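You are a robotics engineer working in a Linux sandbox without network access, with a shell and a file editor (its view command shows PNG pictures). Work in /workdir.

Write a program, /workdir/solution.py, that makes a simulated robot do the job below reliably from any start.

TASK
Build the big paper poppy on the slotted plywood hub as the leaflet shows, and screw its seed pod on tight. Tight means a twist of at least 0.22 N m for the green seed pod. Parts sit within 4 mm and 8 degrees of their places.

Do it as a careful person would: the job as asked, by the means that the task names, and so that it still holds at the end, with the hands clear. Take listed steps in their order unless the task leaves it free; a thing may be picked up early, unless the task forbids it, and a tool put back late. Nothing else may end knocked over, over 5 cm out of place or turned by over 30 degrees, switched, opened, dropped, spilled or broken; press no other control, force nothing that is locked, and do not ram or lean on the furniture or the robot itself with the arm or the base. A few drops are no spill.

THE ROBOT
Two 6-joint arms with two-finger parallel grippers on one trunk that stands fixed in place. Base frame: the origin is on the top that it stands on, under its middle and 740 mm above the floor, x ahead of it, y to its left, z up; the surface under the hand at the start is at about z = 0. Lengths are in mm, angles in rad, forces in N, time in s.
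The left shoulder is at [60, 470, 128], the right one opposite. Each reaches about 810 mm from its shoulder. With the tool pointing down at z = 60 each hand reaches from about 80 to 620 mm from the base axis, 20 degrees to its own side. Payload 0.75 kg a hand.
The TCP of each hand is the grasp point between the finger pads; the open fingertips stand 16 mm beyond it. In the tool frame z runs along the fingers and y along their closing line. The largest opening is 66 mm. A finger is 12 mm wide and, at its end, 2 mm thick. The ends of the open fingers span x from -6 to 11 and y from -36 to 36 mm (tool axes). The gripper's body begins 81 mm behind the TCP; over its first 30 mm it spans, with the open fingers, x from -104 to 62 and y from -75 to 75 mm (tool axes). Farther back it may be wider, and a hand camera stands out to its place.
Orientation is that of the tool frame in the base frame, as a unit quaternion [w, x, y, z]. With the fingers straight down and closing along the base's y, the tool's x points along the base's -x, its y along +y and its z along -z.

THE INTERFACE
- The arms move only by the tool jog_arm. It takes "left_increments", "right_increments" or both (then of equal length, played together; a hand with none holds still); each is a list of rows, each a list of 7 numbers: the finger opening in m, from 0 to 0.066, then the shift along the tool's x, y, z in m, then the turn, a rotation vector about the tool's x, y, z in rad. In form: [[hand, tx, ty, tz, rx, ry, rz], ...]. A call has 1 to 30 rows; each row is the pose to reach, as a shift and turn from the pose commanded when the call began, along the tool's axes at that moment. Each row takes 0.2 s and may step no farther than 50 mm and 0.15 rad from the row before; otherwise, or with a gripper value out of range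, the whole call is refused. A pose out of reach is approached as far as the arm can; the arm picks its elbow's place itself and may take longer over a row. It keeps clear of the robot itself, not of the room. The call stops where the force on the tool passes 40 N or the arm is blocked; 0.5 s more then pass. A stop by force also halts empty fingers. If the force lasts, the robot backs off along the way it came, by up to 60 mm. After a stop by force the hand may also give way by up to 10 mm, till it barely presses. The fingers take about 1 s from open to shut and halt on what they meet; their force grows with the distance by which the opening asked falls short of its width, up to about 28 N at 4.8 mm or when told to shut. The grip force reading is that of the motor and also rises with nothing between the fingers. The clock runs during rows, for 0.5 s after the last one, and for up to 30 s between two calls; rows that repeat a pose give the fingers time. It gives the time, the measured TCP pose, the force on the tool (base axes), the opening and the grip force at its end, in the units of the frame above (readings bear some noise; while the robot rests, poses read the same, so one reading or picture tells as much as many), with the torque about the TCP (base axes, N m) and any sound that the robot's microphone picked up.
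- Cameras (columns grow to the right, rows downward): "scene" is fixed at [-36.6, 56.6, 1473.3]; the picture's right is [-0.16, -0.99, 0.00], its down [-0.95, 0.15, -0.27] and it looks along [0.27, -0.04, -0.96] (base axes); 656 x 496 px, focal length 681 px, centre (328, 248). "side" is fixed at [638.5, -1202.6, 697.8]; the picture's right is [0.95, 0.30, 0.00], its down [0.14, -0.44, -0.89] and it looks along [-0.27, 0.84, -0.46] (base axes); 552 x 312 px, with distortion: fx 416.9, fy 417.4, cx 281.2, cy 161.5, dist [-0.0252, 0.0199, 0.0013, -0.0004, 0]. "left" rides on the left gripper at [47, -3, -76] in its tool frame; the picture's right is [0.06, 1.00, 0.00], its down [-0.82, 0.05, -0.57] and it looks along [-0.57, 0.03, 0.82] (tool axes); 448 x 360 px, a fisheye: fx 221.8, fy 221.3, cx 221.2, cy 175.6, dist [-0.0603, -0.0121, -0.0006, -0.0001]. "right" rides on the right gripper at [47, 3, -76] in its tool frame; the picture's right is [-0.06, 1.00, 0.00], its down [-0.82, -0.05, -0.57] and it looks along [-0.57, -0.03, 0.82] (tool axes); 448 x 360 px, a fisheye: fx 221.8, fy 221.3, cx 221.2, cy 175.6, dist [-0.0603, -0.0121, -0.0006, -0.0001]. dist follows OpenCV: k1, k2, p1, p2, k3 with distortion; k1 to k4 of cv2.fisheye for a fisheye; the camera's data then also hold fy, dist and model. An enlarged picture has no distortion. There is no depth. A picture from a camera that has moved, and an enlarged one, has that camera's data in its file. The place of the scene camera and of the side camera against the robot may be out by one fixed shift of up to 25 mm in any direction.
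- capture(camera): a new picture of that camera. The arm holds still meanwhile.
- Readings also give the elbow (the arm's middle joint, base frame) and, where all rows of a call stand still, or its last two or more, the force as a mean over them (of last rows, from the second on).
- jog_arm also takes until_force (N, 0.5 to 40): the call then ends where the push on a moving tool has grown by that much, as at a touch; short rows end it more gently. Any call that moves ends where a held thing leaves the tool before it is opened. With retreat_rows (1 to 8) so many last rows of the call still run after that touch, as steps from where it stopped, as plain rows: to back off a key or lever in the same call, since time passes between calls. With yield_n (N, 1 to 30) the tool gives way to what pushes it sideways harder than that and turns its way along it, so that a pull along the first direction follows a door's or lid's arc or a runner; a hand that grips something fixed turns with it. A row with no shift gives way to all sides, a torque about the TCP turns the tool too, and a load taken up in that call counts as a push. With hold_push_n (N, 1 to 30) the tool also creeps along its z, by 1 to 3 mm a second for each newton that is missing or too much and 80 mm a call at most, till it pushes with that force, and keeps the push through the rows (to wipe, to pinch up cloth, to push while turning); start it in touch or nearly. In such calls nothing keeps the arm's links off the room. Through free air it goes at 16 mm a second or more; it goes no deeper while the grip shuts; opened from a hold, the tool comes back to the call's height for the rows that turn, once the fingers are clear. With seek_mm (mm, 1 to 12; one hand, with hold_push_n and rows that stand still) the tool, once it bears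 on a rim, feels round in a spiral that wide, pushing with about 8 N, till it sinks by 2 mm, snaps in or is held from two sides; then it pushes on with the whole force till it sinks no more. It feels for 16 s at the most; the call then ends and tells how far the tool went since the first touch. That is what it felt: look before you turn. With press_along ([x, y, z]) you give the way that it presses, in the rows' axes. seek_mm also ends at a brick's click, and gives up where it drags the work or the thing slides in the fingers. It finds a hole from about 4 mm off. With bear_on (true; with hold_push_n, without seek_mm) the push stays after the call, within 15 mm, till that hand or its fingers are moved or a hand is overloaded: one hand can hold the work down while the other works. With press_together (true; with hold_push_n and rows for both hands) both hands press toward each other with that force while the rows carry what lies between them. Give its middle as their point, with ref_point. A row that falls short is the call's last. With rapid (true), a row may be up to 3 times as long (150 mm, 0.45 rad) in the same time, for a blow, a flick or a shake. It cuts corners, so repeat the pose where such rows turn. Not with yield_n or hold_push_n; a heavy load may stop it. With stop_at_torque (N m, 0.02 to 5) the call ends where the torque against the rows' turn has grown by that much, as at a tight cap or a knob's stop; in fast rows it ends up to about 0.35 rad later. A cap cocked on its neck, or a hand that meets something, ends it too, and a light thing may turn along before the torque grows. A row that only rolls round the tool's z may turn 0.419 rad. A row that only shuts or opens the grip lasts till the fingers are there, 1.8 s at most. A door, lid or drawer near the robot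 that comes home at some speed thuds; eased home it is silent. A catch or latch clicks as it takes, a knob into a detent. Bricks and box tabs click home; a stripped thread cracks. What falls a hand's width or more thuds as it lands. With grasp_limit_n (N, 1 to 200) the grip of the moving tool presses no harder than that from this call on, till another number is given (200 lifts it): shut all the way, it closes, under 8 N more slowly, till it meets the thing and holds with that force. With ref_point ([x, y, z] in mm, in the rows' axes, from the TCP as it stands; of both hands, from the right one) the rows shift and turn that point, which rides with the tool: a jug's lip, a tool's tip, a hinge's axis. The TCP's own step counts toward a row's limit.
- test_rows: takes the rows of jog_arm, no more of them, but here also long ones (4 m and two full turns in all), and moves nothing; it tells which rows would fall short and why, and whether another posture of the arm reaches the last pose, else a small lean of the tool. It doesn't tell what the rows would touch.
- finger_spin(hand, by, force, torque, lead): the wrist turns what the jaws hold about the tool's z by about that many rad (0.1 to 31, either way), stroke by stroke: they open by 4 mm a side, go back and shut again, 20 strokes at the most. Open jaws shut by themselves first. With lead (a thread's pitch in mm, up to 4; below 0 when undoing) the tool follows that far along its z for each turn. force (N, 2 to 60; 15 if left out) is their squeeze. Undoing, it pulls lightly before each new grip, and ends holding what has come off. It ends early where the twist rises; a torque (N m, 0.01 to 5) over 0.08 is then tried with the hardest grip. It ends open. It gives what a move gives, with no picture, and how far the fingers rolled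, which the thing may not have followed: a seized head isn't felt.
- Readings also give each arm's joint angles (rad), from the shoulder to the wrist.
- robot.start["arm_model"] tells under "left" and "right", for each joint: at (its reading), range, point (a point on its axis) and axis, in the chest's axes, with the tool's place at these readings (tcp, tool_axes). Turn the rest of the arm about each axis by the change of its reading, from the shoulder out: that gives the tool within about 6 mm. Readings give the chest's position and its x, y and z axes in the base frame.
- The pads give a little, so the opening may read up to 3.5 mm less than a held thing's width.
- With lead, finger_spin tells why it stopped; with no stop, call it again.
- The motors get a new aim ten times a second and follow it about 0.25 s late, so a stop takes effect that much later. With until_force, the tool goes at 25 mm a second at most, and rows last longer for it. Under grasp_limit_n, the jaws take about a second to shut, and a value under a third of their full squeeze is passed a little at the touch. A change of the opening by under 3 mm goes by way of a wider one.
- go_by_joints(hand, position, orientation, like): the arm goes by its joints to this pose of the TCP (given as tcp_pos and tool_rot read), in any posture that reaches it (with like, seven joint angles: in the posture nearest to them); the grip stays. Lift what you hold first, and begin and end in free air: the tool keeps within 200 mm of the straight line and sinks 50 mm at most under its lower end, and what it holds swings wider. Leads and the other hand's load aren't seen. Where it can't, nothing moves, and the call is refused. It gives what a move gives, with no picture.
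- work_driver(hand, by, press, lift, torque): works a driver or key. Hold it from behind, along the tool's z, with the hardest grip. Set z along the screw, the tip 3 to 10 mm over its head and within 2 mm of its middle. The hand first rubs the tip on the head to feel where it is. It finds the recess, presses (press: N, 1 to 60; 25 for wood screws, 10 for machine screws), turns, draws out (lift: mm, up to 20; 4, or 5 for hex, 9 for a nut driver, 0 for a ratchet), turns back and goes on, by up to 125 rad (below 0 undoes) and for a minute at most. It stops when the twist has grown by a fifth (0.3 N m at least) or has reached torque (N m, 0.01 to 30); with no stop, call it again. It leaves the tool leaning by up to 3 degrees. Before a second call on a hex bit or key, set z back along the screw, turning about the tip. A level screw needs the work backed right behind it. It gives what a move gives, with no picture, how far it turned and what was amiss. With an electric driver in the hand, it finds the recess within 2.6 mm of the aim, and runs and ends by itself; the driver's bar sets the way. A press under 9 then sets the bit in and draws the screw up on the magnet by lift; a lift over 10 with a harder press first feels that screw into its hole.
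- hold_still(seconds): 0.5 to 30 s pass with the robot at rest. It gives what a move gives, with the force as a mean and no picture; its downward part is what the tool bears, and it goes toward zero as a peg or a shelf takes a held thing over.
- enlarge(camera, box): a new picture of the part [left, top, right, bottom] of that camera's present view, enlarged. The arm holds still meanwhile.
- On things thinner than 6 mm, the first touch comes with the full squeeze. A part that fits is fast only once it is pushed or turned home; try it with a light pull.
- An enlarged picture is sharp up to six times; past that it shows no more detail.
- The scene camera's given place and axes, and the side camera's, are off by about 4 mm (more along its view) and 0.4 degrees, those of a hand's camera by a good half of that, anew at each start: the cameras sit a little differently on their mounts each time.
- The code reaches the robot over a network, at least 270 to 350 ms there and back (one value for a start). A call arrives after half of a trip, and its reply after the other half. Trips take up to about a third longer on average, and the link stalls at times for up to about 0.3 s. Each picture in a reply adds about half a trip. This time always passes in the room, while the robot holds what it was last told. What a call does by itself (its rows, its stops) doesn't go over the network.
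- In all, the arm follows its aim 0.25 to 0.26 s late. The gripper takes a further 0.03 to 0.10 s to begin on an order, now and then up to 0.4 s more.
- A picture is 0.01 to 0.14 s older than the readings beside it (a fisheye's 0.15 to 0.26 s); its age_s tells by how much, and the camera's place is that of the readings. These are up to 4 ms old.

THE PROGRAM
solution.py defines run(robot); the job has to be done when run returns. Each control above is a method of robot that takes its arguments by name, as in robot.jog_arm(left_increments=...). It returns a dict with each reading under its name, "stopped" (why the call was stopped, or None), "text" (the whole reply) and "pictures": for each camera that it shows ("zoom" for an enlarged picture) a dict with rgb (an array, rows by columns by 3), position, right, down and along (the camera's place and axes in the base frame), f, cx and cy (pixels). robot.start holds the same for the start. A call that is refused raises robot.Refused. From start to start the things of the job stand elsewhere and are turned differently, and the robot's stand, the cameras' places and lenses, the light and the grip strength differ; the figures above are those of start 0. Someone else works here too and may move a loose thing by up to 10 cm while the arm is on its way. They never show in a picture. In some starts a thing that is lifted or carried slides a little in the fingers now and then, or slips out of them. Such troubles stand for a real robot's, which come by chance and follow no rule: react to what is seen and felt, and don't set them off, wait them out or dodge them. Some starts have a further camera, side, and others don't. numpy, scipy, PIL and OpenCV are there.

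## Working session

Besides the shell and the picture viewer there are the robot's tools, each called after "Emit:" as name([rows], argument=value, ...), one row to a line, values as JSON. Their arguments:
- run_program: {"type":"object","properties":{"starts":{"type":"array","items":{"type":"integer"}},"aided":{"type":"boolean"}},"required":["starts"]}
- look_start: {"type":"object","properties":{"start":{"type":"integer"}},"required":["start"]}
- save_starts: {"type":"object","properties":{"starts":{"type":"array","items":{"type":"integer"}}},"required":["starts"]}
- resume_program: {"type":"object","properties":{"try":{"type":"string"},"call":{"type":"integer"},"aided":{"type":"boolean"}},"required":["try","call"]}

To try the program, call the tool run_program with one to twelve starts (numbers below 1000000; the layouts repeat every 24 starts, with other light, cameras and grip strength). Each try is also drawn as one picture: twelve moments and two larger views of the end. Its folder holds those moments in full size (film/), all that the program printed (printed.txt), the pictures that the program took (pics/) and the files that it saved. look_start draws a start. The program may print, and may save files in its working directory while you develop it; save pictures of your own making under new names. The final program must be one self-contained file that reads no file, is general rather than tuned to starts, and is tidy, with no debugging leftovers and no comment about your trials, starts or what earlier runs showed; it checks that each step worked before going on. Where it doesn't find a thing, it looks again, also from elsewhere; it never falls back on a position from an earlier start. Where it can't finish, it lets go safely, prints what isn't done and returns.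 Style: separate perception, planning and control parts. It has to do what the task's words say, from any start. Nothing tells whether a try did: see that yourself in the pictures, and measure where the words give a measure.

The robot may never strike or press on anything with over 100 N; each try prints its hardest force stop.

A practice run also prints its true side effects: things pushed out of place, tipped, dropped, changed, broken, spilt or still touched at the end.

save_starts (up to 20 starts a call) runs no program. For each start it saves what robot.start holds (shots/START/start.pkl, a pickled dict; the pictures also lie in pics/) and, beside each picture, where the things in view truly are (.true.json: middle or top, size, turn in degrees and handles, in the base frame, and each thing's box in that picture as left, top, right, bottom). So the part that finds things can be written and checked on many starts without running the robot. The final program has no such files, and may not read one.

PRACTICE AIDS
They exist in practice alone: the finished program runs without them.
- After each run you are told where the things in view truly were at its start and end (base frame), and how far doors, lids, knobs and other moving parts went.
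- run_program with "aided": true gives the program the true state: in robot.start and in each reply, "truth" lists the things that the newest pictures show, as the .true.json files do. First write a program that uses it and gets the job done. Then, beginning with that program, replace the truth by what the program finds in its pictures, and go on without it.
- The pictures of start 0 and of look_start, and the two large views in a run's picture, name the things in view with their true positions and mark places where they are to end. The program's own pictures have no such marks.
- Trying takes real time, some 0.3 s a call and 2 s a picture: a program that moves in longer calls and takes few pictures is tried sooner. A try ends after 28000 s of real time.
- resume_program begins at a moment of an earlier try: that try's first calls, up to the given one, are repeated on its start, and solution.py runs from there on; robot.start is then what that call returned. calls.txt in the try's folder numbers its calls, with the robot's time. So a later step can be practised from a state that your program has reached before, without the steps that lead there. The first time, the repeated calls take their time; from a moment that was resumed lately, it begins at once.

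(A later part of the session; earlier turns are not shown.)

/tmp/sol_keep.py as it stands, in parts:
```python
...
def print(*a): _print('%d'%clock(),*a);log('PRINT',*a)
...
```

```bash
cd /workdir/dev; cat src/40_control.py; cat hooks.py dbg.py lib.py lg.sh
```

```text
# ======================================================================================
# Control: the arms and the cameras
# ======================================================================================

class Setback(Exception):
    """A step didn't work out; the job looks again and goes on from there."""


class Arm:
    """Moves one tool along true poses, against the friction and sag of its soft joints.

    A joint stands still while its lag (reading less command) is within band of centre. To move it,
    the command has to lead by band; the arm learns both from each move.
    """

    BAND = np.array([5.0, 13.0, 5.5, 1.5, 2.5, 5.0]) / 1000
    STILL = np.array([0.8, 1.2, 1.2, 1.5, 1.5, 3.0]) / 1000
    STIFFNESS = 255000.0  # N mm for each rad of lag
    ROW_SHIFT, ROW_TURN = 46.0, 0.14

    def __init__(self, robot, rig, side):
        self.robot, self.rig, self.side, self.kin = robot, rig, side, rig.arms[side]
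        self.band, self.centre, self.sense = self.BAND.copy(), np.zeros(6), np.zeros(6)
        self.opening, self.holding = WIDE_OPEN, None  # the opening asked for, and the width of what is held
        self.note(robot.start)
        self.command = self.angles.copy()

    def note(self, reply):
        self.reply = reply
        self.angles = self.rig.read_angles(self.side, reply)
        self.force = np.array(reply[self.side + "_ft_force"], float)
        self.moment = np.array(reply[self.side + "_moment"], float)
        self.gap = float(reply[self.side + "_opening"])

    @property
    def pose(self):
        return self.rig.tool(self.side, self.angles)

    def rows(self, commands):
        back = inverse(self.kin.forward(self.command))
        steps = [back @ self.kin.forward(command) for command in commands]
        return np.array([np.r_[self.opening / 1000, step[:3, 3] / 1000, turn_vector(step)] for step in steps])

    def subdivide(self, commands):
        """Put in further commands wherever two lie more than a row apart."""
        result, last = [], self.command
        for command in commands:
            count = 1
            while not self.fits_rows([last + (command - last) * k / count for k in range(count + 1)]):
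                count += 1 + count // 8
            result += [last + (command - last) * k / count for k in range(1, count + 1)]
            last = command
        return result

    def fits_rows(self, commands):
        poses = [self.kin.forward(command) for command in commands]
        return all(distance(a, b) < self.ROW_SHIFT and np.trace(a[:3, :3].T @ b[:3, :3]) > 1 + 2 * np.cos(self.ROW_TURN)
                   for a, b in zip(poses, poses[1:]))

    def jog(self, rows, **options):
        try:
            self.note(self.robot.jog_arm(**{self.side + "_increments": np.asarray(rows).tolist()}, **options))
        except self.robot.Refused as refusal:
            self.relax()
            raise Setback(f"the {self.side} arm refused a move: {refusal}") from refusal
        return self.reply["stopped"]

    def keeps_hold(self):
        return self.holding is not None and abs(self.gap - self.holding) < 4

    def send(self, commands, **options):
        """Play joint commands as rows, in as few calls as may be."""
        commands = self.subdivide(commands)
        while commands:
            rows = self.rows(commands[:30])
            fine = np.linalg.norm(np.diff(rows[:, 4:], axis=0), axis=1) < 0.149
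            count = len(rows) if fine.all() else int(fine.argmin()) + 1
            stopped = self.jog(rows[:count], **options)
            if stopped:
                self.relax()
                raise Setback(f"the {self.side} arm stopped: {stopped}")
            self.command, commands = commands[count - 1], commands[count:]
        if self.holding is not None and not self.keeps_hold():
            raise Setback(f"something has slipped in the {self.side} hand")

    def follow(self, targets, learn=True, **options):
        """Lead the joints through the given readings."""
        before, earlier_sense = self.angles, self.sense
        place, commands = before.copy(), []
        for target in targets:
            moves = np.abs(target - place) > self.STILL
            sense = np.sign(target - place) * moves
            place = np.where(moves, target, place)
            commands.append(place - self.centre + sense * self.band)
        self.send(commands, **options)
        if not learn:
            self.sense = np.zeros(6)
            return
        lag = self.angles - self.command
        short = (targets[-1] - self.angles) * sense
        reverses = (sense * earlier_sense < 0) & (np.abs(targets[-1] - before) < 0.06)
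        self.band = np.clip(self.band + 0.2 * short * reverses, 0.6 * self.BAND, 1.6 * self.BAND)
        trust = np.clip(np.abs(targets[-1] - before)[:3].max() / 0.1, 0.4, 1.0)
        found = np.where(sense != 0, lag + sense * self.band, np.clip(self.centre, lag - self.band, lag + self.band))
        self.centre = self.centre + trust * (found - self.centre)
        self.sense = np.where(sense != 0, sense, earlier_sense)

    def glide(self, goal, step=25.0, **options):
        """Move the tool along a straight line, step mm a row."""
        way = difference(self.pose, goal)
        count = int(max(np.linalg.norm(way[3:]) / step, np.linalg.norm(way[:3]) / 0.12)) + 1
        poses = [self.pose @ nudge(way * k / count) for k in range(1, count + 1)]
        self.follow([self.rig.angles_for(self.side, pose) for pose in poses], **options)

    def rise(self, height, step=10.0):
        self.glide(shift(z=height) @ self.pose, step)

    def touch_down(self, depth):
        """Go straight down until the tool or its load meets something, by depth mm at the most."""
        with contextlib.suppress(Setback):
            self.glide(shift(z=-depth) @ self.pose, 5, learn=False, until_force=6)

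    def downward(self, tool):
        """How the readings change for each mm that the tool sinks."""
        return (self.rig.angles_for(self.side, shift(z=-10) @ tool) - self.rig.angles_for(self.side, tool)) / 10

    def close_in(self, goal, point, within, tries=5):
        """Come down onto a pose until a point of the tool is within so many mm sideways of its aim.

        Each try takes the same run-up, so that friction does the same each time and can be allowed for,
        and leaves every joint ready to go on sinking.
        """
        target, down = self.rig.angles_for(self.side, goal), self.downward(goal)
        sense = np.where(down < 0, -1.0, 1.0)
        run_up = 9 * down + 0.005 * sense
        for _ in range(tries):
            aim = target - self.centre + sense * self.band
            start = aim - run_up - 2 * sense * self.band
            self.send([start] * 2 + [aim - run_up * share for share in (0.9, 0.55, 0.25, 0.0)])
            self.centre = self.centre + 0.8 * (self.angles - target)
            miss = carry(goal, point) - carry(self.pose, point)
            if np.linalg.norm(miss[:2]) < within and abs(miss[2]) < 1.5:
                break
        self.sense = sense

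    def sink(self, depth, step=3.0):
        """Go on down from where close_in ended."""
        pose, here = self.pose, self.rig.angles_for(self.side, self.pose)
        count = int(depth / step) + 1
        self.send([self.command + self.rig.angles_for(self.side, shift(z=-depth * k / count) @ pose) - here for k in range(1, count + 1)])

    def levers(self):
        """The torque on each joint, in N mm, for each newton that the tool presses down with."""
        outward = np.array([np.cos(self.angles[0]), np.sin(self.angles[0]), 0])
        shoulder, elbow, wrist = ((self.pose[:3, 3] - joint) @ outward for joint in self.kin.joints_at(self.angles))
        return np.array([0, shoulder, elbow, 0, wrist, 0])

    def bear_down(self, force):
        """Press straight down on what the tool rests on, with about that many newtons."""
        levers = self.levers()
        lead = self.band * np.sign(levers) * (np.abs(levers) > 20) + force * levers / self.STIFFNESS
        self.send([self.angles - self.centre + lead * share for share in (0.5, 0.8, 1.0)])

    def seek(self, width, force):
        """Let the tool feel for a hole below it."""
        self.jog([[self.opening / 1000] + [0.0] * 6] * 3, hold_push_n=force, seek_mm=width, press_along=(-self.pose[2, :3]).tolist())
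        self.relax()

    def roll(self, angle, rate=0.4, pitch=0.0, **options):
        """Turn about the tool's own z, rate rad a row, following a thread; tells whether the turn was cut short."""
        count, sink = int(abs(angle) / rate) + 1, pitch * angle / (2 * np.pi)
        stopped = self.jog([[self.opening / 1000, 0, 0, sink * share / 1000, 0, 0, angle * share]
                            for share in np.arange(1, count + 1) / count], **options)
        self.command = self.command + self.downward(self.pose) * sink + (0, 0, 0, 0, 0, angle)
        return bool(stopped)

    def grip(self, opening):
        """Open or shut the fingers, with the arm bearing on nothing."""
        rows = 1 if opening == 0 else 2 + int(abs(opening - self.gap) / 14)
        self.opening, self.holding = float(opening), None
        self.send([self.angles - self.centre] * rows)

    def seize(self, width):
        """Shut the fingers; tells whether they have met something of about that width."""
        self.grip(0)
        self.holding = self.gap if abs(self.gap - width) < 4 else None
        return self.keeps_hold()

    def relax(self):
        """Take the present posture as the command, after the robot has moved or stopped by itself."""
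        self.command, self.sense = self.angles - self.centre, np.zeros(6)
        self.resync()

    def resync(self):
        """Tell the robot the command outright, so that both agree on it."""
        pose = self.kin.forward(self.command)
        x, y, z, w = Rotation.from_matrix(pose[:3, :3]).as_quat().tolist()
        try:
            self.note(self.robot.go_by_joints(hand=self.side, position=pose[:3, 3].tolist(), orientation=[w, x, y, z],
                                              like=list(self.reply[self.side + "_joint angles"])))
        except self.robot.Refused:
            self.command = self.angles.copy()


class Eyes:
    """Takes pictures and turns them into views."""

    def __init__(self, robot, rig):
        self.robot, self.rig = robot, rig

    def whole(self, camera):
        return self.rig.view(camera, self.robot.capture(camera=camera)["pictures"][camera])

    def close_up(self, camera, point, radius, tool=None):
        """An enlarged view of the ball of that radius round a point."""
        lens = self.rig.view(camera, self.robot.start["pictures"][camera])
        if tool is not None:
            lens.pose = tool @ self.rig.mount(camera)
        middle, half = lens.project(point), min(radius * lens.scale(point), lens.size.min() / 2 - 1)
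        middle = np.clip(middle, half, lens.size - half)
        reply = self.robot.enlarge(camera=camera, box=np.r_[middle - half, middle + half].round(1).tolist())
        return self.rig.view(camera, reply["pictures"]["zoom"])

    def from_hand(self, arm, point=None, radius=None):
        """A view from an arm's camera, enlarged round a point if one is given, with the fingers marked off."""
        view = self.whole(arm.side) if point is None else self.close_up(arm.side, point, radius, arm.pose)
        for sign in (1, -1):
            view.cover(carry(view.tool, finger_hull(arm.gap, sign)[:8]), margin=1.2)
        return view


# ---------------------------------------------------------------- dev-only tracing
import traceback
_B=[None];_K=[0];_VIEWS=[]
def clock():
    return max(a.reply.get('clock',0) for a in _B[0].arms.values()) if _B[0] else 0
def fmt(x):
    if isinstance(x,Fit): return 'sh%.2f/%d'%(x.share,x.count)
    if isinstance(x,np.ndarray): return P(x) if x.shape==(4,4) else D(x) if x.shape==(6,) else str(x.round(1))
    if isinstance(x,(float,np.floating)): return '%.2f'%x
    return str(x)
_LOG=[]
def log(*a):
    with open('log.txt','a') as f: f.write('%4d '%clock()+' '.join(map(fmt,a))+'\n')
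_TRUTH=[[]]
class Spy:
    def __init__(s,r,start=None): s._r=r;s.start=start or r.start;s.Refused=r.Refused;s.n=0
    def __getattr__(s,n):
        f=getattr(s._r,n)
        def g(**k):
            r=f(**k);s.n+=1
            if r.get('truth'): _TRUTH[0]=truth_things(r)
            extra=[l for l in r.get('text','').split('\n') if l and not l.startswith(('left_','right_','chest','clock','stops so far')) and 'joints allow' not in l and (not r.get('stopped') or r['stopped'] not in l)]
            if n in('jog_arm','go_by_joints') and (r.get('stopped') or extra): log('   robot:',str(r.get('stopped'))[:130],' / '.join(extra)[:260])
            return r
        return g
def nearest_truth(kind,pose):
    c=[truth_pose(t) for t in _TRUTH[0] if kind in t['name'] and 'board' not in t['name']]
    if not c: return ''
    b=min(c,key=lambda q:distance(q,pose));return 'T'+P(b)
_refine=refine
def refine(view,outline,pose,doubt,reach):
    f=_refine(view,outline,pose,doubt,reach);_K[0]+=1;who=sys._getframe(1).f_code.co_name;who2=sys._getframe(2).f_code.co_name
    name='f%03d_%s'%(_K[0],who2 if who.startswith(('fit_petal',)) else who)
    draw(view,name,[(outline,pose,(0,255,255)),(outline,f.pose,(255,0,255))]);log('   ',name,f,P(f.pose),'d',difference(pose,f.pose));return f
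import sys
def wrap_method(cls,name,after=None,before=None):
    f=getattr(cls,name)
    def g(self,*a,**k):
        if before: before(self,*a,**k)
        r=f(self,*a,**k)
        if after: after(self,r,*a,**k)
        return r
    setattr(cls,name,g)
def mv(m): return 'None' if m is None else '%s %s %s->%s %s cost %.1f lean %.0f'%(m.side,m.part.kind,P(m.part.pose),m.place,P(m.goal),m.cost,np.degrees(np.arccos(-m.grasp.tool[2,2])))
wrap_method(Planner,'next_move',lambda s,r:log('PLAN',mv(r)))
wrap_method(Planner,'onward',lambda s,r,m,g:log('  onward',None if r is None else (r.place,r.goal[:2,3].round()),'grip',difference(inverse(m.grasp.tool),g)))
wrap_method(Builder,'inspect',lambda s,r,m:log('  inspected',P(m.part.pose),nearest_truth(m.part.kind,m.part.pose)))
wrap_method(Builder,'measure_seat',lambda s,r,a:log('  offset',r,'kin',s.offset(a)))
wrap_method(Builder,'measure_grip',lambda s,r,a:log('  grip',r,difference(inverse(s.move.grasp.tool),s.grip),nearest_truth(s.move.part.kind,a.pose@s.grip),P(a.pose@s.grip)))
wrap_method(Builder,'measure_pod',lambda s,r,a,h:log('  pod height',r,P(s.world.hub.pose),nearest_truth('pod',a.pose)))
wrap_method(Arm,'roll',lambda s,r,a,*x,**k:log('  roll',a,x,k,'stopped',r,'j6',s.angles[5],'Mz',s.moment[2],s.force,'z',s.pose[2,3]) if k else 0)
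_sf=sight_fitted
def sight_fitted(view,world,place,*a):
    r=_sf(view,world,place,*a);h=world.hub.pose@RESTING[place][1]
    if not a: log('  confirm',place,None if r is None else difference(h,r),nearest_truth(RESTING[place][0],h))
    return r
wrap_method(Builder,'let_go',lambda s,r,a:0,lambda s,a:log('  let go',s.offset(a) if s.move.place is not None else '',a.force))
wrap_method(Arm,'grip',lambda s,r,o:log('  gap',s.gap,s.reply[s.side+'_gripper_force']) if o==0 else 0)
wrap_method(Rig,'calibrate',lambda s,r,h:log('CAL',r[0],r[1],*[(s.joint_errors[x]/DEG).round(1).tolist() for x in SIDES],nearest_truth('hub',r[0])))
def _held(s,tag): 
    b=_B[0];log('  '+tag,b.offset(s) if b.grip is not None and b.move.place is not None else s.pose[:3,3],s.force)
for _n in('sink','seek','bear_down'): wrap_method(Arm,_n,lambda s,r,*a,_n=_n,**k:_held(s,_n))
_ci=Arm.close_in
def close_in(self,goal,point,within,tries=5):
    ms=[];send=self.send
    def spy(c): send(c);ms.append((carry(self.pose,point)-carry(goal,point)).round(1).tolist())
    self.send=spy
    try: _ci(self,goal,point,within,tries)
    finally: del self.send
    log('  close_in',*ms)
Arm.close_in=close_in
_S=[0]
def _rev(s,r,view):
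    _S[0]+=1;c=Chart(view,World.LOW,World.HIGH);parts=[s.hub]*(s.hub is not None)+s.loose
    items=[(s.figure(p),p.pose) for p in parts]+[(board_figure(b.half),b.pose) for b in s.boards]+([([Patch(leaflet_face(),'card',True)],s.leaflet)] if s.leaflet is not None else [])
    Image.fromarray(chart_image(c.material,c,items)).save('s%02d.png'%_S[0]);log('SURVEY',_S[0],'missing',s.missing(),'hub',s.hub.pose if s.hub else None)
wrap_method(World,'review',_rev)
def snapshot(b):
    robot=b.robot;holders=[b,b.eyes,*b.arms.values()]
    for h in holders: h.robot=None
    rep={s:a.reply for s,a in b.arms.items()}
    for a in b.arms.values(): a.reply={k:v for k,v in a.reply.items() if k!='pictures'}
    def plainify(o):
        if isinstance(o,(Builder,Rig,World,Planner,Eyes,Arm,Kinematics,Part,Board)): return None
    import io
    class Pk(pickle.Pickler):
        def persistent_id(s,o): return o.__name__ if isinstance(o,type) and globals().get(o.__name__) is o and o.__name__ not in('Counter','Rotation') else None
    try:
        with open('state%04d.pkl'%(robot.n+_N0[0]),'wb') as f: Pk(f).dump((b,robot.start))
    except Exception as e: log('snapshot failed',e)
    for h in holders: h.robot=robot
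    log('STEP call',robot.n+_N0[0],'fitted',sorted(map(str,b.world.fitted)))
def restore(path):
    class Up(pickle.Unpickler):
        def persistent_load(s,n): return globals()[n]
    return Up(open(path,'rb')).load()
_N0=[0]
wrap_method(Builder,'step',None,snapshot)
_print=print
def print(*a): _print('%d'%clock(),*a);log('PRINT',*a)
RESUME=None
def run(robot):
    try:
        if RESUME:
            b,start=restore(RESUME);spy=Spy(robot,start);_N0[0]=int(RESUME[-8:-4]);_B[0]=b
            for h in [b,b.eyes,*b.arms.values()]: h.robot=spy
            b.work()
        else:
            b=Builder(Spy(robot));_B[0]=b;b.build()
        print(b.report())
    except Exception:
        print(traceback.format_exc()[-1200:])

# ---------------------------------------------------------------- dev-only hooks
import pickle, time, os
from PIL import Image
np.set_printoptions(precision=2, suppress=True, linewidth=200)
_N = [0]
def draw(view, name, items=()):
    k = 2 if view.size[0] < 500 else 1
    im = np.clip(view.rgb, 0, 255).astype('u1').copy()
    edge = cv2.morphologyEx(view.covered, cv2.MORPH_GRADIENT, np.ones((2, 2))) > 0
    im[edge] = (0, 120, 255)
    im = cv2.resize(im, None, fx=k, fy=k, interpolation=cv2.INTER_CUBIC)
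    for outline, pose, col in items:
        m = outline(carry(inverse(pose), view.pose[:3, 3])); u = view.project(carry(pose, m.points))
        for p in ((u[view.shows(u)] + .5) * k - .5): cv2.circle(im, (int(p[0] * 8), int(p[1] * 8)), 10, col, -1, cv2.LINE_AA, 3)
    Image.fromarray(im).save(f'{name}.jpg', quality=88)
def P(pose):
    return '[%.1f %.1f %.1f | yaw %.1f tilt %.1f]' % (*pose[:3, 3], heading(pose) / DEG, tilt(pose) / DEG)
def D(d): return '(%.1f %.1f %.1f deg, %.2f %.2f %.2f mm)' % (*(d[:3] / DEG), *d[3:])
def truth_things(reply):
    t = reply.get('truth'); return (t['things'] if isinstance(t, dict) else t) if t else []
def truth_pose(t):
    n = t['name']; c = np.array(t['centre']); yaw = t['yaw'] * DEG
    if 'petal' in n and 'board' not in n:
        off = (52.5, 0, 28.5) if 'large' in n else (42.5, 0, 44.5)
        return frame(rot_z(yaw) @ rot_y(t['tilt'] * DEG), c) @ shift(*(-np.array(off)))
    return frame(rot_z(yaw), c - (0, 0, t['size'][2] / 2))
CH_COL=np.array([(90,90,120),(60,150,140),(240,230,200),(200,0,40),(255,60,0),(255,150,0),(0,0,0),(120,255,0),(130,90,30)],'u1')
def chart_image(material,chart,items):
    im=CH_COL[material].copy()
    for fig,pose in items:
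        for p in chart.polygons(fig,pose): cv2.polylines(im,[p],True,(255,0,255),1,shift=3)
    return np.ascontiguousarray(im.transpose(1,0,2)[::-1,::-1])
import glob
for _f in sorted(glob.glob('/workdir/dev/src/*.py'))+['/workdir/dev/dbg.py']:
    exec(compile(open(_f).read(),_f,'exec'))
import json
def restore(path):
    class Up(pickle.Unpickler):
        def persistent_load(s,n): return globals()[n]
    return Up(open(path,'rb')).load()
def load_pic(path):
    p=json.load(open(path[:-4]+'.json'));p['rgb']=np.array(Image.open(path).convert('RGB'));return p
#!/bin/bash
# lg.sh run from to [all]
f=/workdir/runs/$1/log.txt
sed -E 's/(left|right) joints allow a turn about the tool.s z of: \[[^]]*\]( \/ )?//g; s/stops so far: [0-9]+, the hardest at [0-9]+ N( \/ )?//' $f | grep -vE "robot: None *$" | awk -v a=${2:-0} -v b=${3:-99999} '$1>=a && $1<=b' | { if [ -n "$4" ]; then cat; else grep -v " f[0-9][0-9][0-9]_"; fi; } | cut -c1-200
```

```bash
cd /workdir/dev; cat src/50_job.py
```

```text
# ======================================================================================
# The job
# ======================================================================================

NAMES = {"large": "large petal", "small": "small petal", "ring": "stamen ring", "pod": "seed pod", "hub": "hub"}

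# The heights above its seat at which a part meets the rim, has surely gone in and is home, and the force for that.
Entry = namedtuple("Entry", "rim inside home force")
ENTRIES = {"large": Entry(16.0, 12.5, 2.0, 10), "small": Entry(16.0, 12.5, 2.0, 10),
           "ring": Entry(22.0, 18.5, 2.0, 4), "pod": Entry(10.0, 9.0, 9.0, 4)}


class Builder:
    """Looks, plans one move, makes it and checks it, until the poppy is built."""

    CALIBRATION_VIEWS = ((0.0, 0.5, 120), (1.3, 0.3, 150), (-1.3, 0.15, 110), (2.5, 0.2, 110))  # roll, lean, reach
    LOOKOUTS = ((130, 150), (330, 150), (230, 420), (480, 380), (250, 580), (30, 250))
    HALF_STROKE, POD_OPENING = 2.75, 48.0
    SEATING_TWIST, FINAL_TWIST = 0.16, 0.29  # N m; the job asks for 0.22

    def __init__(self, robot):
        self.robot, self.rig, self.world = robot, Rig(robot.start), World()
        self.planner, self.eyes = Planner(self.rig, self.world), Eyes(robot, self.rig)
        self.arms = {side: Arm(robot, self.rig, side) for side in SIDES}
        self.calibrated, self.tight = False, False
        self.move, self.grip = None, None  # the move under way, and its part's pose in the tool's axes while held

    # ---- getting about

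    def travel(self, arm, angles):
        """Take a free route to a posture, with the other arm out of the way."""
        for other in self.arms.values():
            if other is not arm and angles is not PARKED[arm.side]:
                self.park(other)
        load = self.move.part if arm.keeps_hold() else None
        opening = arm.gap if load else max(arm.gap, arm.opening)
        width = arm.gap if load else min(arm.gap, arm.opening)
        arm.follow(self.planner.route(arm.side, arm.angles, angles, width, opening, load, self.grip))

    def hover(self, arm, tool, height=HOVER):
        self.travel(arm, self.rig.angles_for(arm.side, shift(z=height) @ tool))

    def park(self, arm):
        if abs(arm.angles[0] - PARKED[arm.side][0]) > 0.1:
            self.travel(arm, PARKED[arm.side])
            arm.resync()

    def go_and_look(self, arm, point, reach, roll=0.0, lean=0.0):
        angles = self.planner.viewpoint(arm.side, point, reach, roll, lean)
        if angles is None:
            raise Setback("there is no clear view")
        arm.opening = WIDE_OPEN
        self.travel(arm, angles)

    # ---- looking

    def scene_view(self):
        for arm in self.arms.values():
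            self.park(arm)
        view = self.eyes.whole("scene")
        for arm in self.arms.values():
            for hull in arm_hulls(arm.kin, arm.angles):
                view.cover(hull)
        view.cover(drum(POLE_FOOT, 0, 20))
        return view

    def survey(self):
        """Bring the world up to date from the scene camera, and hunt with the hands' cameras for what it misses."""
        view = self.scene_view()
        if not self.calibrated:
            self.world.map_fixtures(view)
        self.world.review(view)
        for (x, y), (side, sign) in itertools.product(self.LOOKOUTS, zip(SIDES, (1, -1))):
            if not self.world.missing() or (self.world.hub and not self.calibrated):
                return
            self.go_and_look(self.arms[side], np.array([x, sign * y, 0.0]), 260)
            self.world.review(self.eyes.from_hand(self.arms[side]))
        if self.world.hub is None:
            raise Setback("the hub is nowhere to be seen")

    def calibrate(self):
        """Look at the hub from several sides with each hand, and find the rig's errors from that."""
        world, seen_in_scene = self.world, self.world.hub.pose
        self.rig.sightings = []
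        for arm in self.arms.values():
            for roll, lean, reach in self.CALIBRATION_VIEWS:
                top = carry(world.hub.pose, (0, 0, HUB_TOP))
                self.go_and_look(arm, top, reach, roll, lean)
                view = self.eyes.from_hand(arm, top, 110)
                fit = sight_flower(view, world, 60, (0.1, 0.1, 0.1, 10, 10, 15))
                if fit:
                    self.rig.add_sighting(arm.side, view, fit)
            if sum(sighting[0] == arm.side for sighting in self.rig.sightings) < 3:
                raise Setback("the hub isn't where it was")
            world.hub.pose, misfit = self.rig.calibrate(world.hub.pose)
            if misfit > 8:
                raise Setback("the views of the hub disagree")
        self.rig.scene_shift += world.hub.pose[:3, 3] - seen_in_scene[:3, 3]
        world.map_fixtures(self.scene_view())
        world.loose, self.calibrated = [], True

    def find_flower(self, arm, roll=0.0):
        """Go and take a close look at the flower; gives the view."""
        top = carry(self.world.hub.pose, (0, 0, HUB_TOP))
        self.go_and_look(arm, top, 150, roll)
        view = self.eyes.from_hand(arm, top, 130)
        self.measure_flower(view, 40)
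        return view

    def measure_flower(self, view, reach):
        """Update the hub's pose from a view; it is looked for farther afield if it isn't within reach."""
        doubt = (0.004, 0.004, 0.05, 4, 4, 2)
        fit = sight_flower(view, self.world, reach, doubt) or sight_flower(view, self.world, 50, doubt)
        if fit is None:
            raise Setback("the hub isn't where it was")
        self.world.hub.pose = frame(rot_z(heading(fit.pose)), fit.pose[:3, 3])

    def inspect(self, move):
        """Take a close look at the part that a move is about."""
        arm, part = self.arms[move.side], move.part
        roll = self.rig.angles_for(arm.side, part.pose @ move.grasp.tool)[5]
        if part.kind == "hub":
            self.find_flower(arm, roll)
            return
        middle = carry(part.pose, CLOUDS[part.kind].mean(0) * (0.8, 1, 1))
        self.go_and_look(arm, middle, 135, roll)
        fit = (sight_loose(self.eyes.from_hand(arm, middle, 110 if part.kind in BLADES else 70), self.world, part)
               or sight_loose(self.eyes.from_hand(arm), self.world, part))
        if fit is None:
            self.world.forget(part)
            raise Setback(f"a {NAMES[part.kind]} isn't where it was")
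        part.pose = fit.pose

    def measure_grip(self, arm):
        """See how the held part sits in the fingers; tells whether it could be made out."""
        kind = self.move.part.kind
        looks = [((35, 0, 30), 75, True), ((4, 0, 14), 42, False)] if kind in BLADES else [((0, 0, 14), 42, True)]
        for point, radius, roughly in looks:
            view = self.eyes.from_hand(arm, carry(arm.pose @ self.grip, point), radius)
            grip = sight_held(view, kind, self.grip, roughly)
            if grip is None:
                return not roughly
            self.grip = grip
        return True

    # ---- picking up and putting down

    def pick_up(self, arm, part, grasp):
        petal = part.kind in BLADES
        arm.opening = WIDE_OPEN if petal else grasp.opening
        self.hover(arm, part.pose @ grasp.tool)
        if part.kind == "hub":
            self.measure_flower(self.eyes.from_hand(arm, part.pose[:3, 3], 100), 6)
        else:
            view = self.eyes.from_hand(arm, carry(part.pose, (25, 0, 25) if petal else (0, 0, 8)), 70 if petal else 48)
            doubt = (0.04, 0.04, 0.03, 2, 2, 2) if petal else (LEVEL, LEVEL, LEVEL, 2, 2, 1.5)
            fit = refine(view, OUTLINES[part.kind], part.pose, doubt, 3)
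            if fit.share < 0.5:
                raise Setback(f"the {NAMES[part.kind]} has moved")
            part.pose = fit.pose
        tool, clear = part.pose @ grasp.tool, 18.0
        if part.kind in ("ring", "pod"):
            clear = carry(part.pose, CLOUDS[part.kind])[:, 2].max() + 5 - carry(tool, (PAD_X, 0, FINGER_TIP))[2]
        arm.opening = grasp.opening
        self.come_down(arm, tool, clear, (PAD_X, 0, 12))
        if not arm.seize(grasp.width):
            raise Setback(f"the fingers missed the {NAMES[part.kind]}")
        self.grip = inverse(arm.pose) @ part.pose
        self.grip[1, 3] -= carry(self.grip, carry(grasp.tool, (PAD_X, 0, 12)))[1]
        arm.rise(HOVER, 8)

    def come_down(self, arm, tool, clear, point):
        """Line a point of the tool up at a clear height above a pose, and sink onto that pose."""
        arm.glide(shift(z=clear + 12) @ tool)
        arm.close_in(shift(z=clear) @ tool, point, 1.1)
        arm.sink(arm.pose[2, 3] - tool[2, 3], 5)
        if arm.pose[2, 3] - tool[2, 3] > 6:
            raise Setback("the fingers have landed on something")

    def let_go(self, arm):
        part, pose = self.move.part, arm.pose @ self.grip
        arm.grip(self.move.grasp.opening)
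        part.pose, self.grip = pose, None
        arm.rise(HOVER + 5, 8)

    def put_down(self, arm):
        self.hover(arm, self.move.goal @ inverse(self.grip))
        if self.move.part.kind != "hub" and self.measure_grip(arm):
            planned, self.move = self.move, self.planner.onward(self.move, self.grip) or self.move
            if self.move.goal is not planned.goal:
                self.hover(arm, self.move.goal @ inverse(self.grip))
        tool = self.move.goal @ inverse(self.grip)
        arm.glide(shift(z=22) @ tool)
        arm.close_in(shift(z=11) @ tool, (0, 0, 0), 3.0, 2)
        arm.sink(arm.pose[2, 3] - tool[2, 3] + 1.5)
        self.let_go(arm)
        self.move.part.pose = self.move.goal

    # ---- fitting

    def seat_pose(self):
        """The held part's pose when it is home; ring and pod keep the turn that was planned."""
        kind, pose = PLACES[self.move.place]
        seat = self.world.hub.pose @ pose
        return seat if kind in BLADES else frame(self.move.goal[:3, :3], seat[:3, 3])

    def offset(self, arm):
        """Where the held part is, seen from its seat."""
        return (inverse(self.seat_pose()) @ arm.pose @ self.grip)[:3, 3]

    def measure_seat(self, arm):
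        """Measure the hub past the held part; gives the part's offset from its seat."""
        between = (carry(self.world.hub.pose, (0, 0, HUB_TOP)) + (arm.pose @ self.grip)[:3, 3]) / 2
        view = self.eyes.from_hand(arm, between, 72)
        cover_part(view, self.move.part.kind, view.tool @ self.grip)
        self.measure_flower(view, 3)
        return (inverse(self.seat_pose()) @ view.tool @ self.grip)[:3, 3]

    def approach(self, arm):
        """Carry the held part to the flower, measure both, and plan anew if either has shifted.

        A peg is measured outward of its slot, where it doesn't merge with the slot's dark mouth.
        """
        kind = self.move.part.kind
        for attempt in range(4):
            tool = self.seat_pose() @ inverse(self.grip)
            self.hover(arm, self.seat_pose() @ shift(x=20 * (kind in BLADES)) @ inverse(self.grip),
                       ENTRIES[kind].rim + 26 + 10 * attempt)
            if not self.measure_grip(arm):
                continue
            self.measure_seat(arm)
            change = difference(tool, self.seat_pose() @ inverse(self.grip))
            if np.linalg.norm(change[:3]) < 4 * DEG and np.linalg.norm(change[3:]) < 6:
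                return
            move = self.planner.onward(self.move, self.grip)
            if move is None or move.place is None:
                break
            self.move = move
        raise Setback(f"the {NAMES[kind]} can't be fitted as it sits in the fingers")

    def line_up(self, arm, height):
        """Bring the held part to a height straight above its seat."""
        arm.glide(shift(z=height + 16) @ self.seat_pose() @ inverse(self.grip))
        for _ in range(3):
            arm.close_in(shift(z=height) @ self.seat_pose() @ inverse(self.grip), self.grip[:3, 3], 0.6)
            if np.linalg.norm(self.measure_seat(arm)[:2]) < 0.8:
                break

    def fit_in(self, arm):
        """Lower the held part into its slot or onto the stud, and press it home."""
        kind = self.move.part.kind
        entry = ENTRIES[kind]
        for _ in range(3):
            self.approach(arm)
            self.line_up(arm, entry.rim + 4)
            arm.sink(self.offset(arm)[2] - entry.rim + 8)
            if self.offset(arm)[2] > entry.inside:
                arm.seek(4, 8)
            if self.offset(arm)[2] <= entry.inside:
                break
            arm.rise(24, 6)
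        else:
            raise Setback(f"the {NAMES[kind]} won't go in")
        if kind != "pod":
            with contextlib.suppress(Setback):
                arm.glide(shift(z=-self.offset(arm)[2]) @ arm.pose, 3, learn=False)
                for _ in range(4):
                    before = self.offset(arm)[2]
                    arm.bear_down(entry.force)
                    if before - self.offset(arm)[2] < 0.5 and self.offset(arm)[2] < entry.home:
                        break
        self.let_go(arm)

    def press_home(self, arm, pose):
        """Press on a peg's head with the shut fingertips."""
        tool = frame(arm.pose[:3, :3], carry(pose, (0, 0, PEG_HEIGHT))) @ shift(-PAD_X, 0, -FINGER_TIP)
        arm.grip(0)
        self.come_down(arm, shift(z=1) @ tool, 6, (PAD_X, 0, FINGER_TIP))
        for _ in range(4):
            arm.bear_down(18)
        arm.rise(HOVER - 10, 8)
        arm.grip(self.move.grasp.opening)

    def confirm(self, arm):
        """See that the part just let go sits in its place, and only then count it as fitted."""
        world, part, place = self.world, self.move.part, self.move.place
        world.fitted.add(place)
        world.loose.remove(part)
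        seen, above, middle = None, arm.angles, carry(world.hub.pose @ PLACES[place][1], (0, 0, 20))
        for attempt in range(4):
            with contextlib.suppress(Setback):
                if seen is not None and part.kind in BLADES:
                    self.travel(arm, above)
                    self.press_home(arm, seen)
                elif attempt:
                    self.go_and_look(arm, middle, 130, above[5] + (-1) ** attempt * 0.4 * attempt)
                seen, view = None, self.eyes.from_hand(arm, middle, 85)
                self.measure_flower(view, 6)
                seen = sight_fitted(view, world, place)
                if seen is not None and is_home(place, inverse(world.hub.pose) @ seen):
                    return
        world.fitted.remove(place)
        if seen is not None:
            world.loose.append(Part(part.kind, seen))
        raise Setback(f"the {NAMES[part.kind]} doesn't sit right")

    # ---- screwing

    def measure_pod(self, arm, height):
        """Measure the flower, and how far the pod stands above its seat."""
        view = self.eyes.from_hand(arm, carry(self.world.hub.pose, (0, 0, 45)), 62)
        self.measure_flower(view, 6)
        pose = sight_fitted(view, self.world, "pod", height)
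        if pose is None:
            raise Setback("the seed pod isn't on the stud")
        return carry(inverse(self.world.hub.pose @ PLACES["pod"][1]), pose[:3, 3])[2]

    def over_pod(self, arm, height):
        """The tool's pose with the pod on its roll axis and the wrist wound back."""
        pod = carry(self.world.hub.pose @ PLACES["pod"][1], (0, 0, height))
        angles = self.rig.angles_for(arm.side, frame(DOWN, pod + (FINGER_TIP + 9) * UP))
        angles[5] = -self.HALF_STROKE
        return self.rig.tool(arm.side, angles)

    def stroke(self, arm, height):
        """Turn the pod on by one stroke, bearing on it so that the hub stays put; tells whether it came to a stop."""
        if not arm.seize(2 * POD_RADIUS - 2):
            raise Setback("the fingers missed the seed pod")
        arm.bear_down(6 if height > POD_TRAVEL - 2 else 12)
        rate = 0.4 if height > 2.6 else 0.1
        stopped = any(arm.roll(self.HALF_STROKE, rate, THREAD_PITCH, stop_at_torque=self.SEATING_TWIST) for _ in range(2))
        arm.relax()
        return stopped

    def tighten(self, arm):
        """Tells whether the pod has withstood the final twist, with the fingertips still clear of the ring."""
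        arm.bear_down(17)
        stopped = arm.roll(0.6, 0.04, stop_at_torque=self.FINAL_TWIST)
        clear = carry(inverse(self.world.hub.pose), carry(arm.pose, (0, 0, FINGER_TIP)))[2] > BOSS_TOP + RING_TOP + 1
        arm.relax()
        return stopped and clear

    def screw(self):
        """Turn the pod down stroke by stroke until it is seated and tight."""
        arm = min(self.arms.values(), key=lambda arm: np.linalg.norm(arm.kin.shoulder - self.world.hub.pose[:3, 3]))
        self.find_flower(arm)
        arm.opening = self.POD_OPENING
        self.hover(arm, self.over_pod(arm, POD_TRAVEL))
        heights = [self.measure_pod(arm, POD_TRAVEL / 2)]
        self.come_down(arm, self.over_pod(arm, heights[0]), POD_TOP - 4, (0, 0, 8))
        for _ in range(20):
            arm.close_in(self.over_pod(arm, heights[-1]), (0, 0, 8), 0.8, 4)
            stopped = self.stroke(arm, heights[-1])
            twisted = stopped and heights[-1] < 3 and arm.angles[5] < self.HALF_STROKE - 0.5 and self.tighten(arm)
            if stopped and heights[-1] >= 3:
                arm.roll(-self.HALF_STROKE - arm.angles[5], 0.3, THREAD_PITCH)
                arm.relax()
            arm.grip(self.POD_OPENING)
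            arm.roll(-self.HALF_STROKE - arm.angles[5])
            arm.relax()
            heights.append(self.measure_pod(arm, heights[-1]))
            self.tight = twisted and heights[-1] < 2
            if self.tight or (len(heights) > 4 and heights[-1] > POD_TRAVEL - 1.5):
                break
        arm.rise(HOVER + 10, 8)
        if not self.tight and heights[-1] > POD_TRAVEL - 1.5:
            self.world.fitted.remove("pod")
            self.world.loose.append(Part("pod", self.world.hub.pose @ PLACES["pod"][1] @ shift(z=heights[-1])))
        if not self.tight:
            raise Setback("the seed pod won't screw down")

    # ---- the whole

    def make_move(self):
        """Plan a move, look closely at its part, plan again, and carry the move out."""
        inspected = []
        while True:
            self.move = self.planner.next_move()
            if self.move is None:
                raise Setback("no arm can get on from here")
            if self.move.part in inspected:
                break
            self.inspect(self.move)
            inspected.append(self.move.part)
        arm = self.arms[self.move.side]
        self.pick_up(arm, self.move.part, self.move.grasp)
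        if self.move.place is None:
            self.put_down(arm)
        else:
            self.fit_in(arm)
            self.confirm(arm)
        self.move = None

    def recover(self):
        """After a setback: set down what is still in the hand, and get the hands clear."""
        move = self.move
        if move is not None:
            self.planner.failures.update([move.part, move.place, (move.side, id(move.grasp))])
        if self.grip is not None:
            arm = self.arms[move.side]
            with contextlib.suppress(Setback):
                if arm.keeps_hold():
                    arm.rise(20, 6)
                    back = move._replace(place=None, goal=move.part.pose)
                    self.move = self.planner.onward(back, self.grip) or back
                    self.put_down(arm)
            if self.grip is not None:
                arm.holding = None
                if arm.gap > 3:
                    arm.touch_down(arm.pose[2, 3] - 25)
                self.world.forget(move.part)
        self.move, self.grip = None, None
        for arm in self.arms.values():
            with contextlib.suppress(Setback):
                if arm.opening == 0:
                    arm.grip(min(arm.gap + 16, WIDE_OPEN))
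                if arm.pose[2, 3] < 120:
                    arm.rise(HOVER, 8)

    def step(self):
        self.survey()
        if not self.calibrated:
            self.calibrate()
        elif self.world.open_places():
            self.make_move()
        else:
            self.screw()

    def build(self):
        for arm in self.arms.values():
            arm.resync()
        self.world.map_fixtures(self.rig.view("scene", self.robot.start["pictures"]["scene"]))
        self.work()

    def work(self):
        setbacks = Counter()  # for each stage of the flower
        for _ in range(80):
            if self.tight or setbacks[len(self.world.fitted)] >= 8:
                break
            try:
                self.step()
            except Setback as setback:
                print(f"Setback: {setback}.")
                setbacks[len(self.world.fitted)] += 1
                self.recover()
        for arm in self.arms.values():
            with contextlib.suppress(Setback):
                self.park(arm)

    def report(self):
        left_out = Counter(NAMES[PLACES[place][0]] for place in self.world.open_places())
        undone = [f"{count} x {name} not fitted" for name, count in left_out.items()]
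        undone += ["the seed pod is not screwed tight"] * (not self.tight)
        return "Not done: " + ", ".join(undone) + "." if undone else "The poppy is built and its seed pod is tight."


def run(robot):
    builder = Builder(robot)
    builder.build()
    print(builder.report())
```

```bash
cd /workdir/dev; cat ../solution.py | tail -30; python3 - <<'E'
import pickle,re,numpy as np
m=pickle.load(open('/workdir/runs/025_start0/map.pkl','rb'))
print(len(m))
from collections import Counter
print(Counter(re.sub(r'[0-9.,]+','#',x[-1])[:260] for x in m).most_common(8))
print(m[0][:5], m[0][-1][:600])
E
```

```text
def six_angles(readings, side):
    """The angles of an arm's six moving joints; the left arm mirrors the right one."""
    angles = np.delete(np.array(readings, float), 2)
    return angles * (-1, 1, 1, -1, 1, -1) if side == "left" else angles
import pickle,re
def run(robot):
    rig=Rig(robot.start);out=[];rs=np.random.RandomState(0)
    for side,sg in(('right',-1),('left',1)):
        kin=rig.arms[side]
        for bearing in ((-1.2,0,1.5) if side=='right' else (-1.0,)):
            o=np.array([np.cos(bearing),np.sin(bearing),0])
            home=frame(rot_z(bearing)@DOWN,kin.shoulder*(1,1,0)+300*o+(0,0,200))
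            x,y,z,w=Rotation.from_matrix(home[:3,:3]).as_quat().tolist()
            try: robot.go_by_joints(hand=side,position=home[:3,3].tolist(),orientation=[w,x,y,z])
            except robot.Refused as e: print('ref',e);continue
            for k in range(70):
                roll=rs.uniform(-2.8,2.8) if k%2 else rs.uniform(-1,1)+(np.pi*0);lean=rs.uniform(-15,45)*DEG;zz=rs.uniform(20,80)
                if k%4==0: roll=rs.choice([-1,1])*rs.uniform(2,2.8)
                R=rot_z(bearing-roll)@rot_y(-lean)@DOWN
                poses=[frame(R,kin.shoulder*(1,1,0)+r*o+(0,0,zz)) for r in np.linspace(350,60,30)]
                rows=[[.03,*(d[3:]/1000),*d[:3]] for d in (difference(home,p) for p in poses)]
                try: r=robot.test_rows(**{side+'_increments':np.array(rows).tolist()})
                except robot.Refused as e: print('ref',e);continue
                out.append((side,bearing,roll,lean,zz,poses,r['text']))
            if side=='right' and bearing==1.5:
                h2=frame(DOWN,(330,-470,220));x,y,z,w=Rotation.from_matrix(h2[:3,:3]).as_quat().tolist()
                robot.go_by_joints(hand=side,position=h2[:3,3].tolist(),orientation=[w,x,y,z])
    pickle.dump(out,open('map.pkl','wb'));print(len(out),out[0][-1][-500:])
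280
[("right hand would fall short: row # # # # # # # # # # # (row #: the arm would meet the robot's body; short by # mm and # rad; no clear posture reaches the last pose from here)", 48), ("right hand would fall short: row # # # # # # # # # # (row #: the arm would meet the robot's body; short by # mm and # rad; no clear posture reaches the last pose from here)", 40), ("right hand would fall short: row # # # # # # # # (row #: the arm would meet the robot's body; short by # mm and # rad; no clear posture reaches the last pose from here)", 35), ("right hand would fall short: row # # # # # # # # # (row #: the arm would meet the robot's body; short by # mm and # rad; no clear posture reaches the last pose from here)", 30), ("right hand would fall short: row # # # # # # # # # # # # (row #: the arm would meet the robot's body; short by # mm and # rad; no clear posture reaches the last pose from here)", 20), ("left hand would fall short: row # # # # # # # # (row #: the arm would meet the robot's body; short by # mm and # rad; no clear posture reaches the last pose from here)", 12), ("left hand would fall short: row # # # # # # # # # # # # (row #: the arm would meet the robot's body; short by # mm and # rad; no clear posture reaches the last pose from here)", 12), ("left hand would fall short: row # # # # # # # # # # # (row #: the arm would meet the robot's body; short by # mm and # rad; no clear posture reaches the last pose from here)", 12)]
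('right', -1.2, np.float64(2.6778013910273), 0.48714516530789465, 56.16580256429863) right hand would fall short: row 23, 24, 25, 26, 27, 28, 29, 30 (row 23: the arm would meet the robot's body; short by 4.0 mm and 0.0 rad; no clear posture reaches the last pose from here)
```

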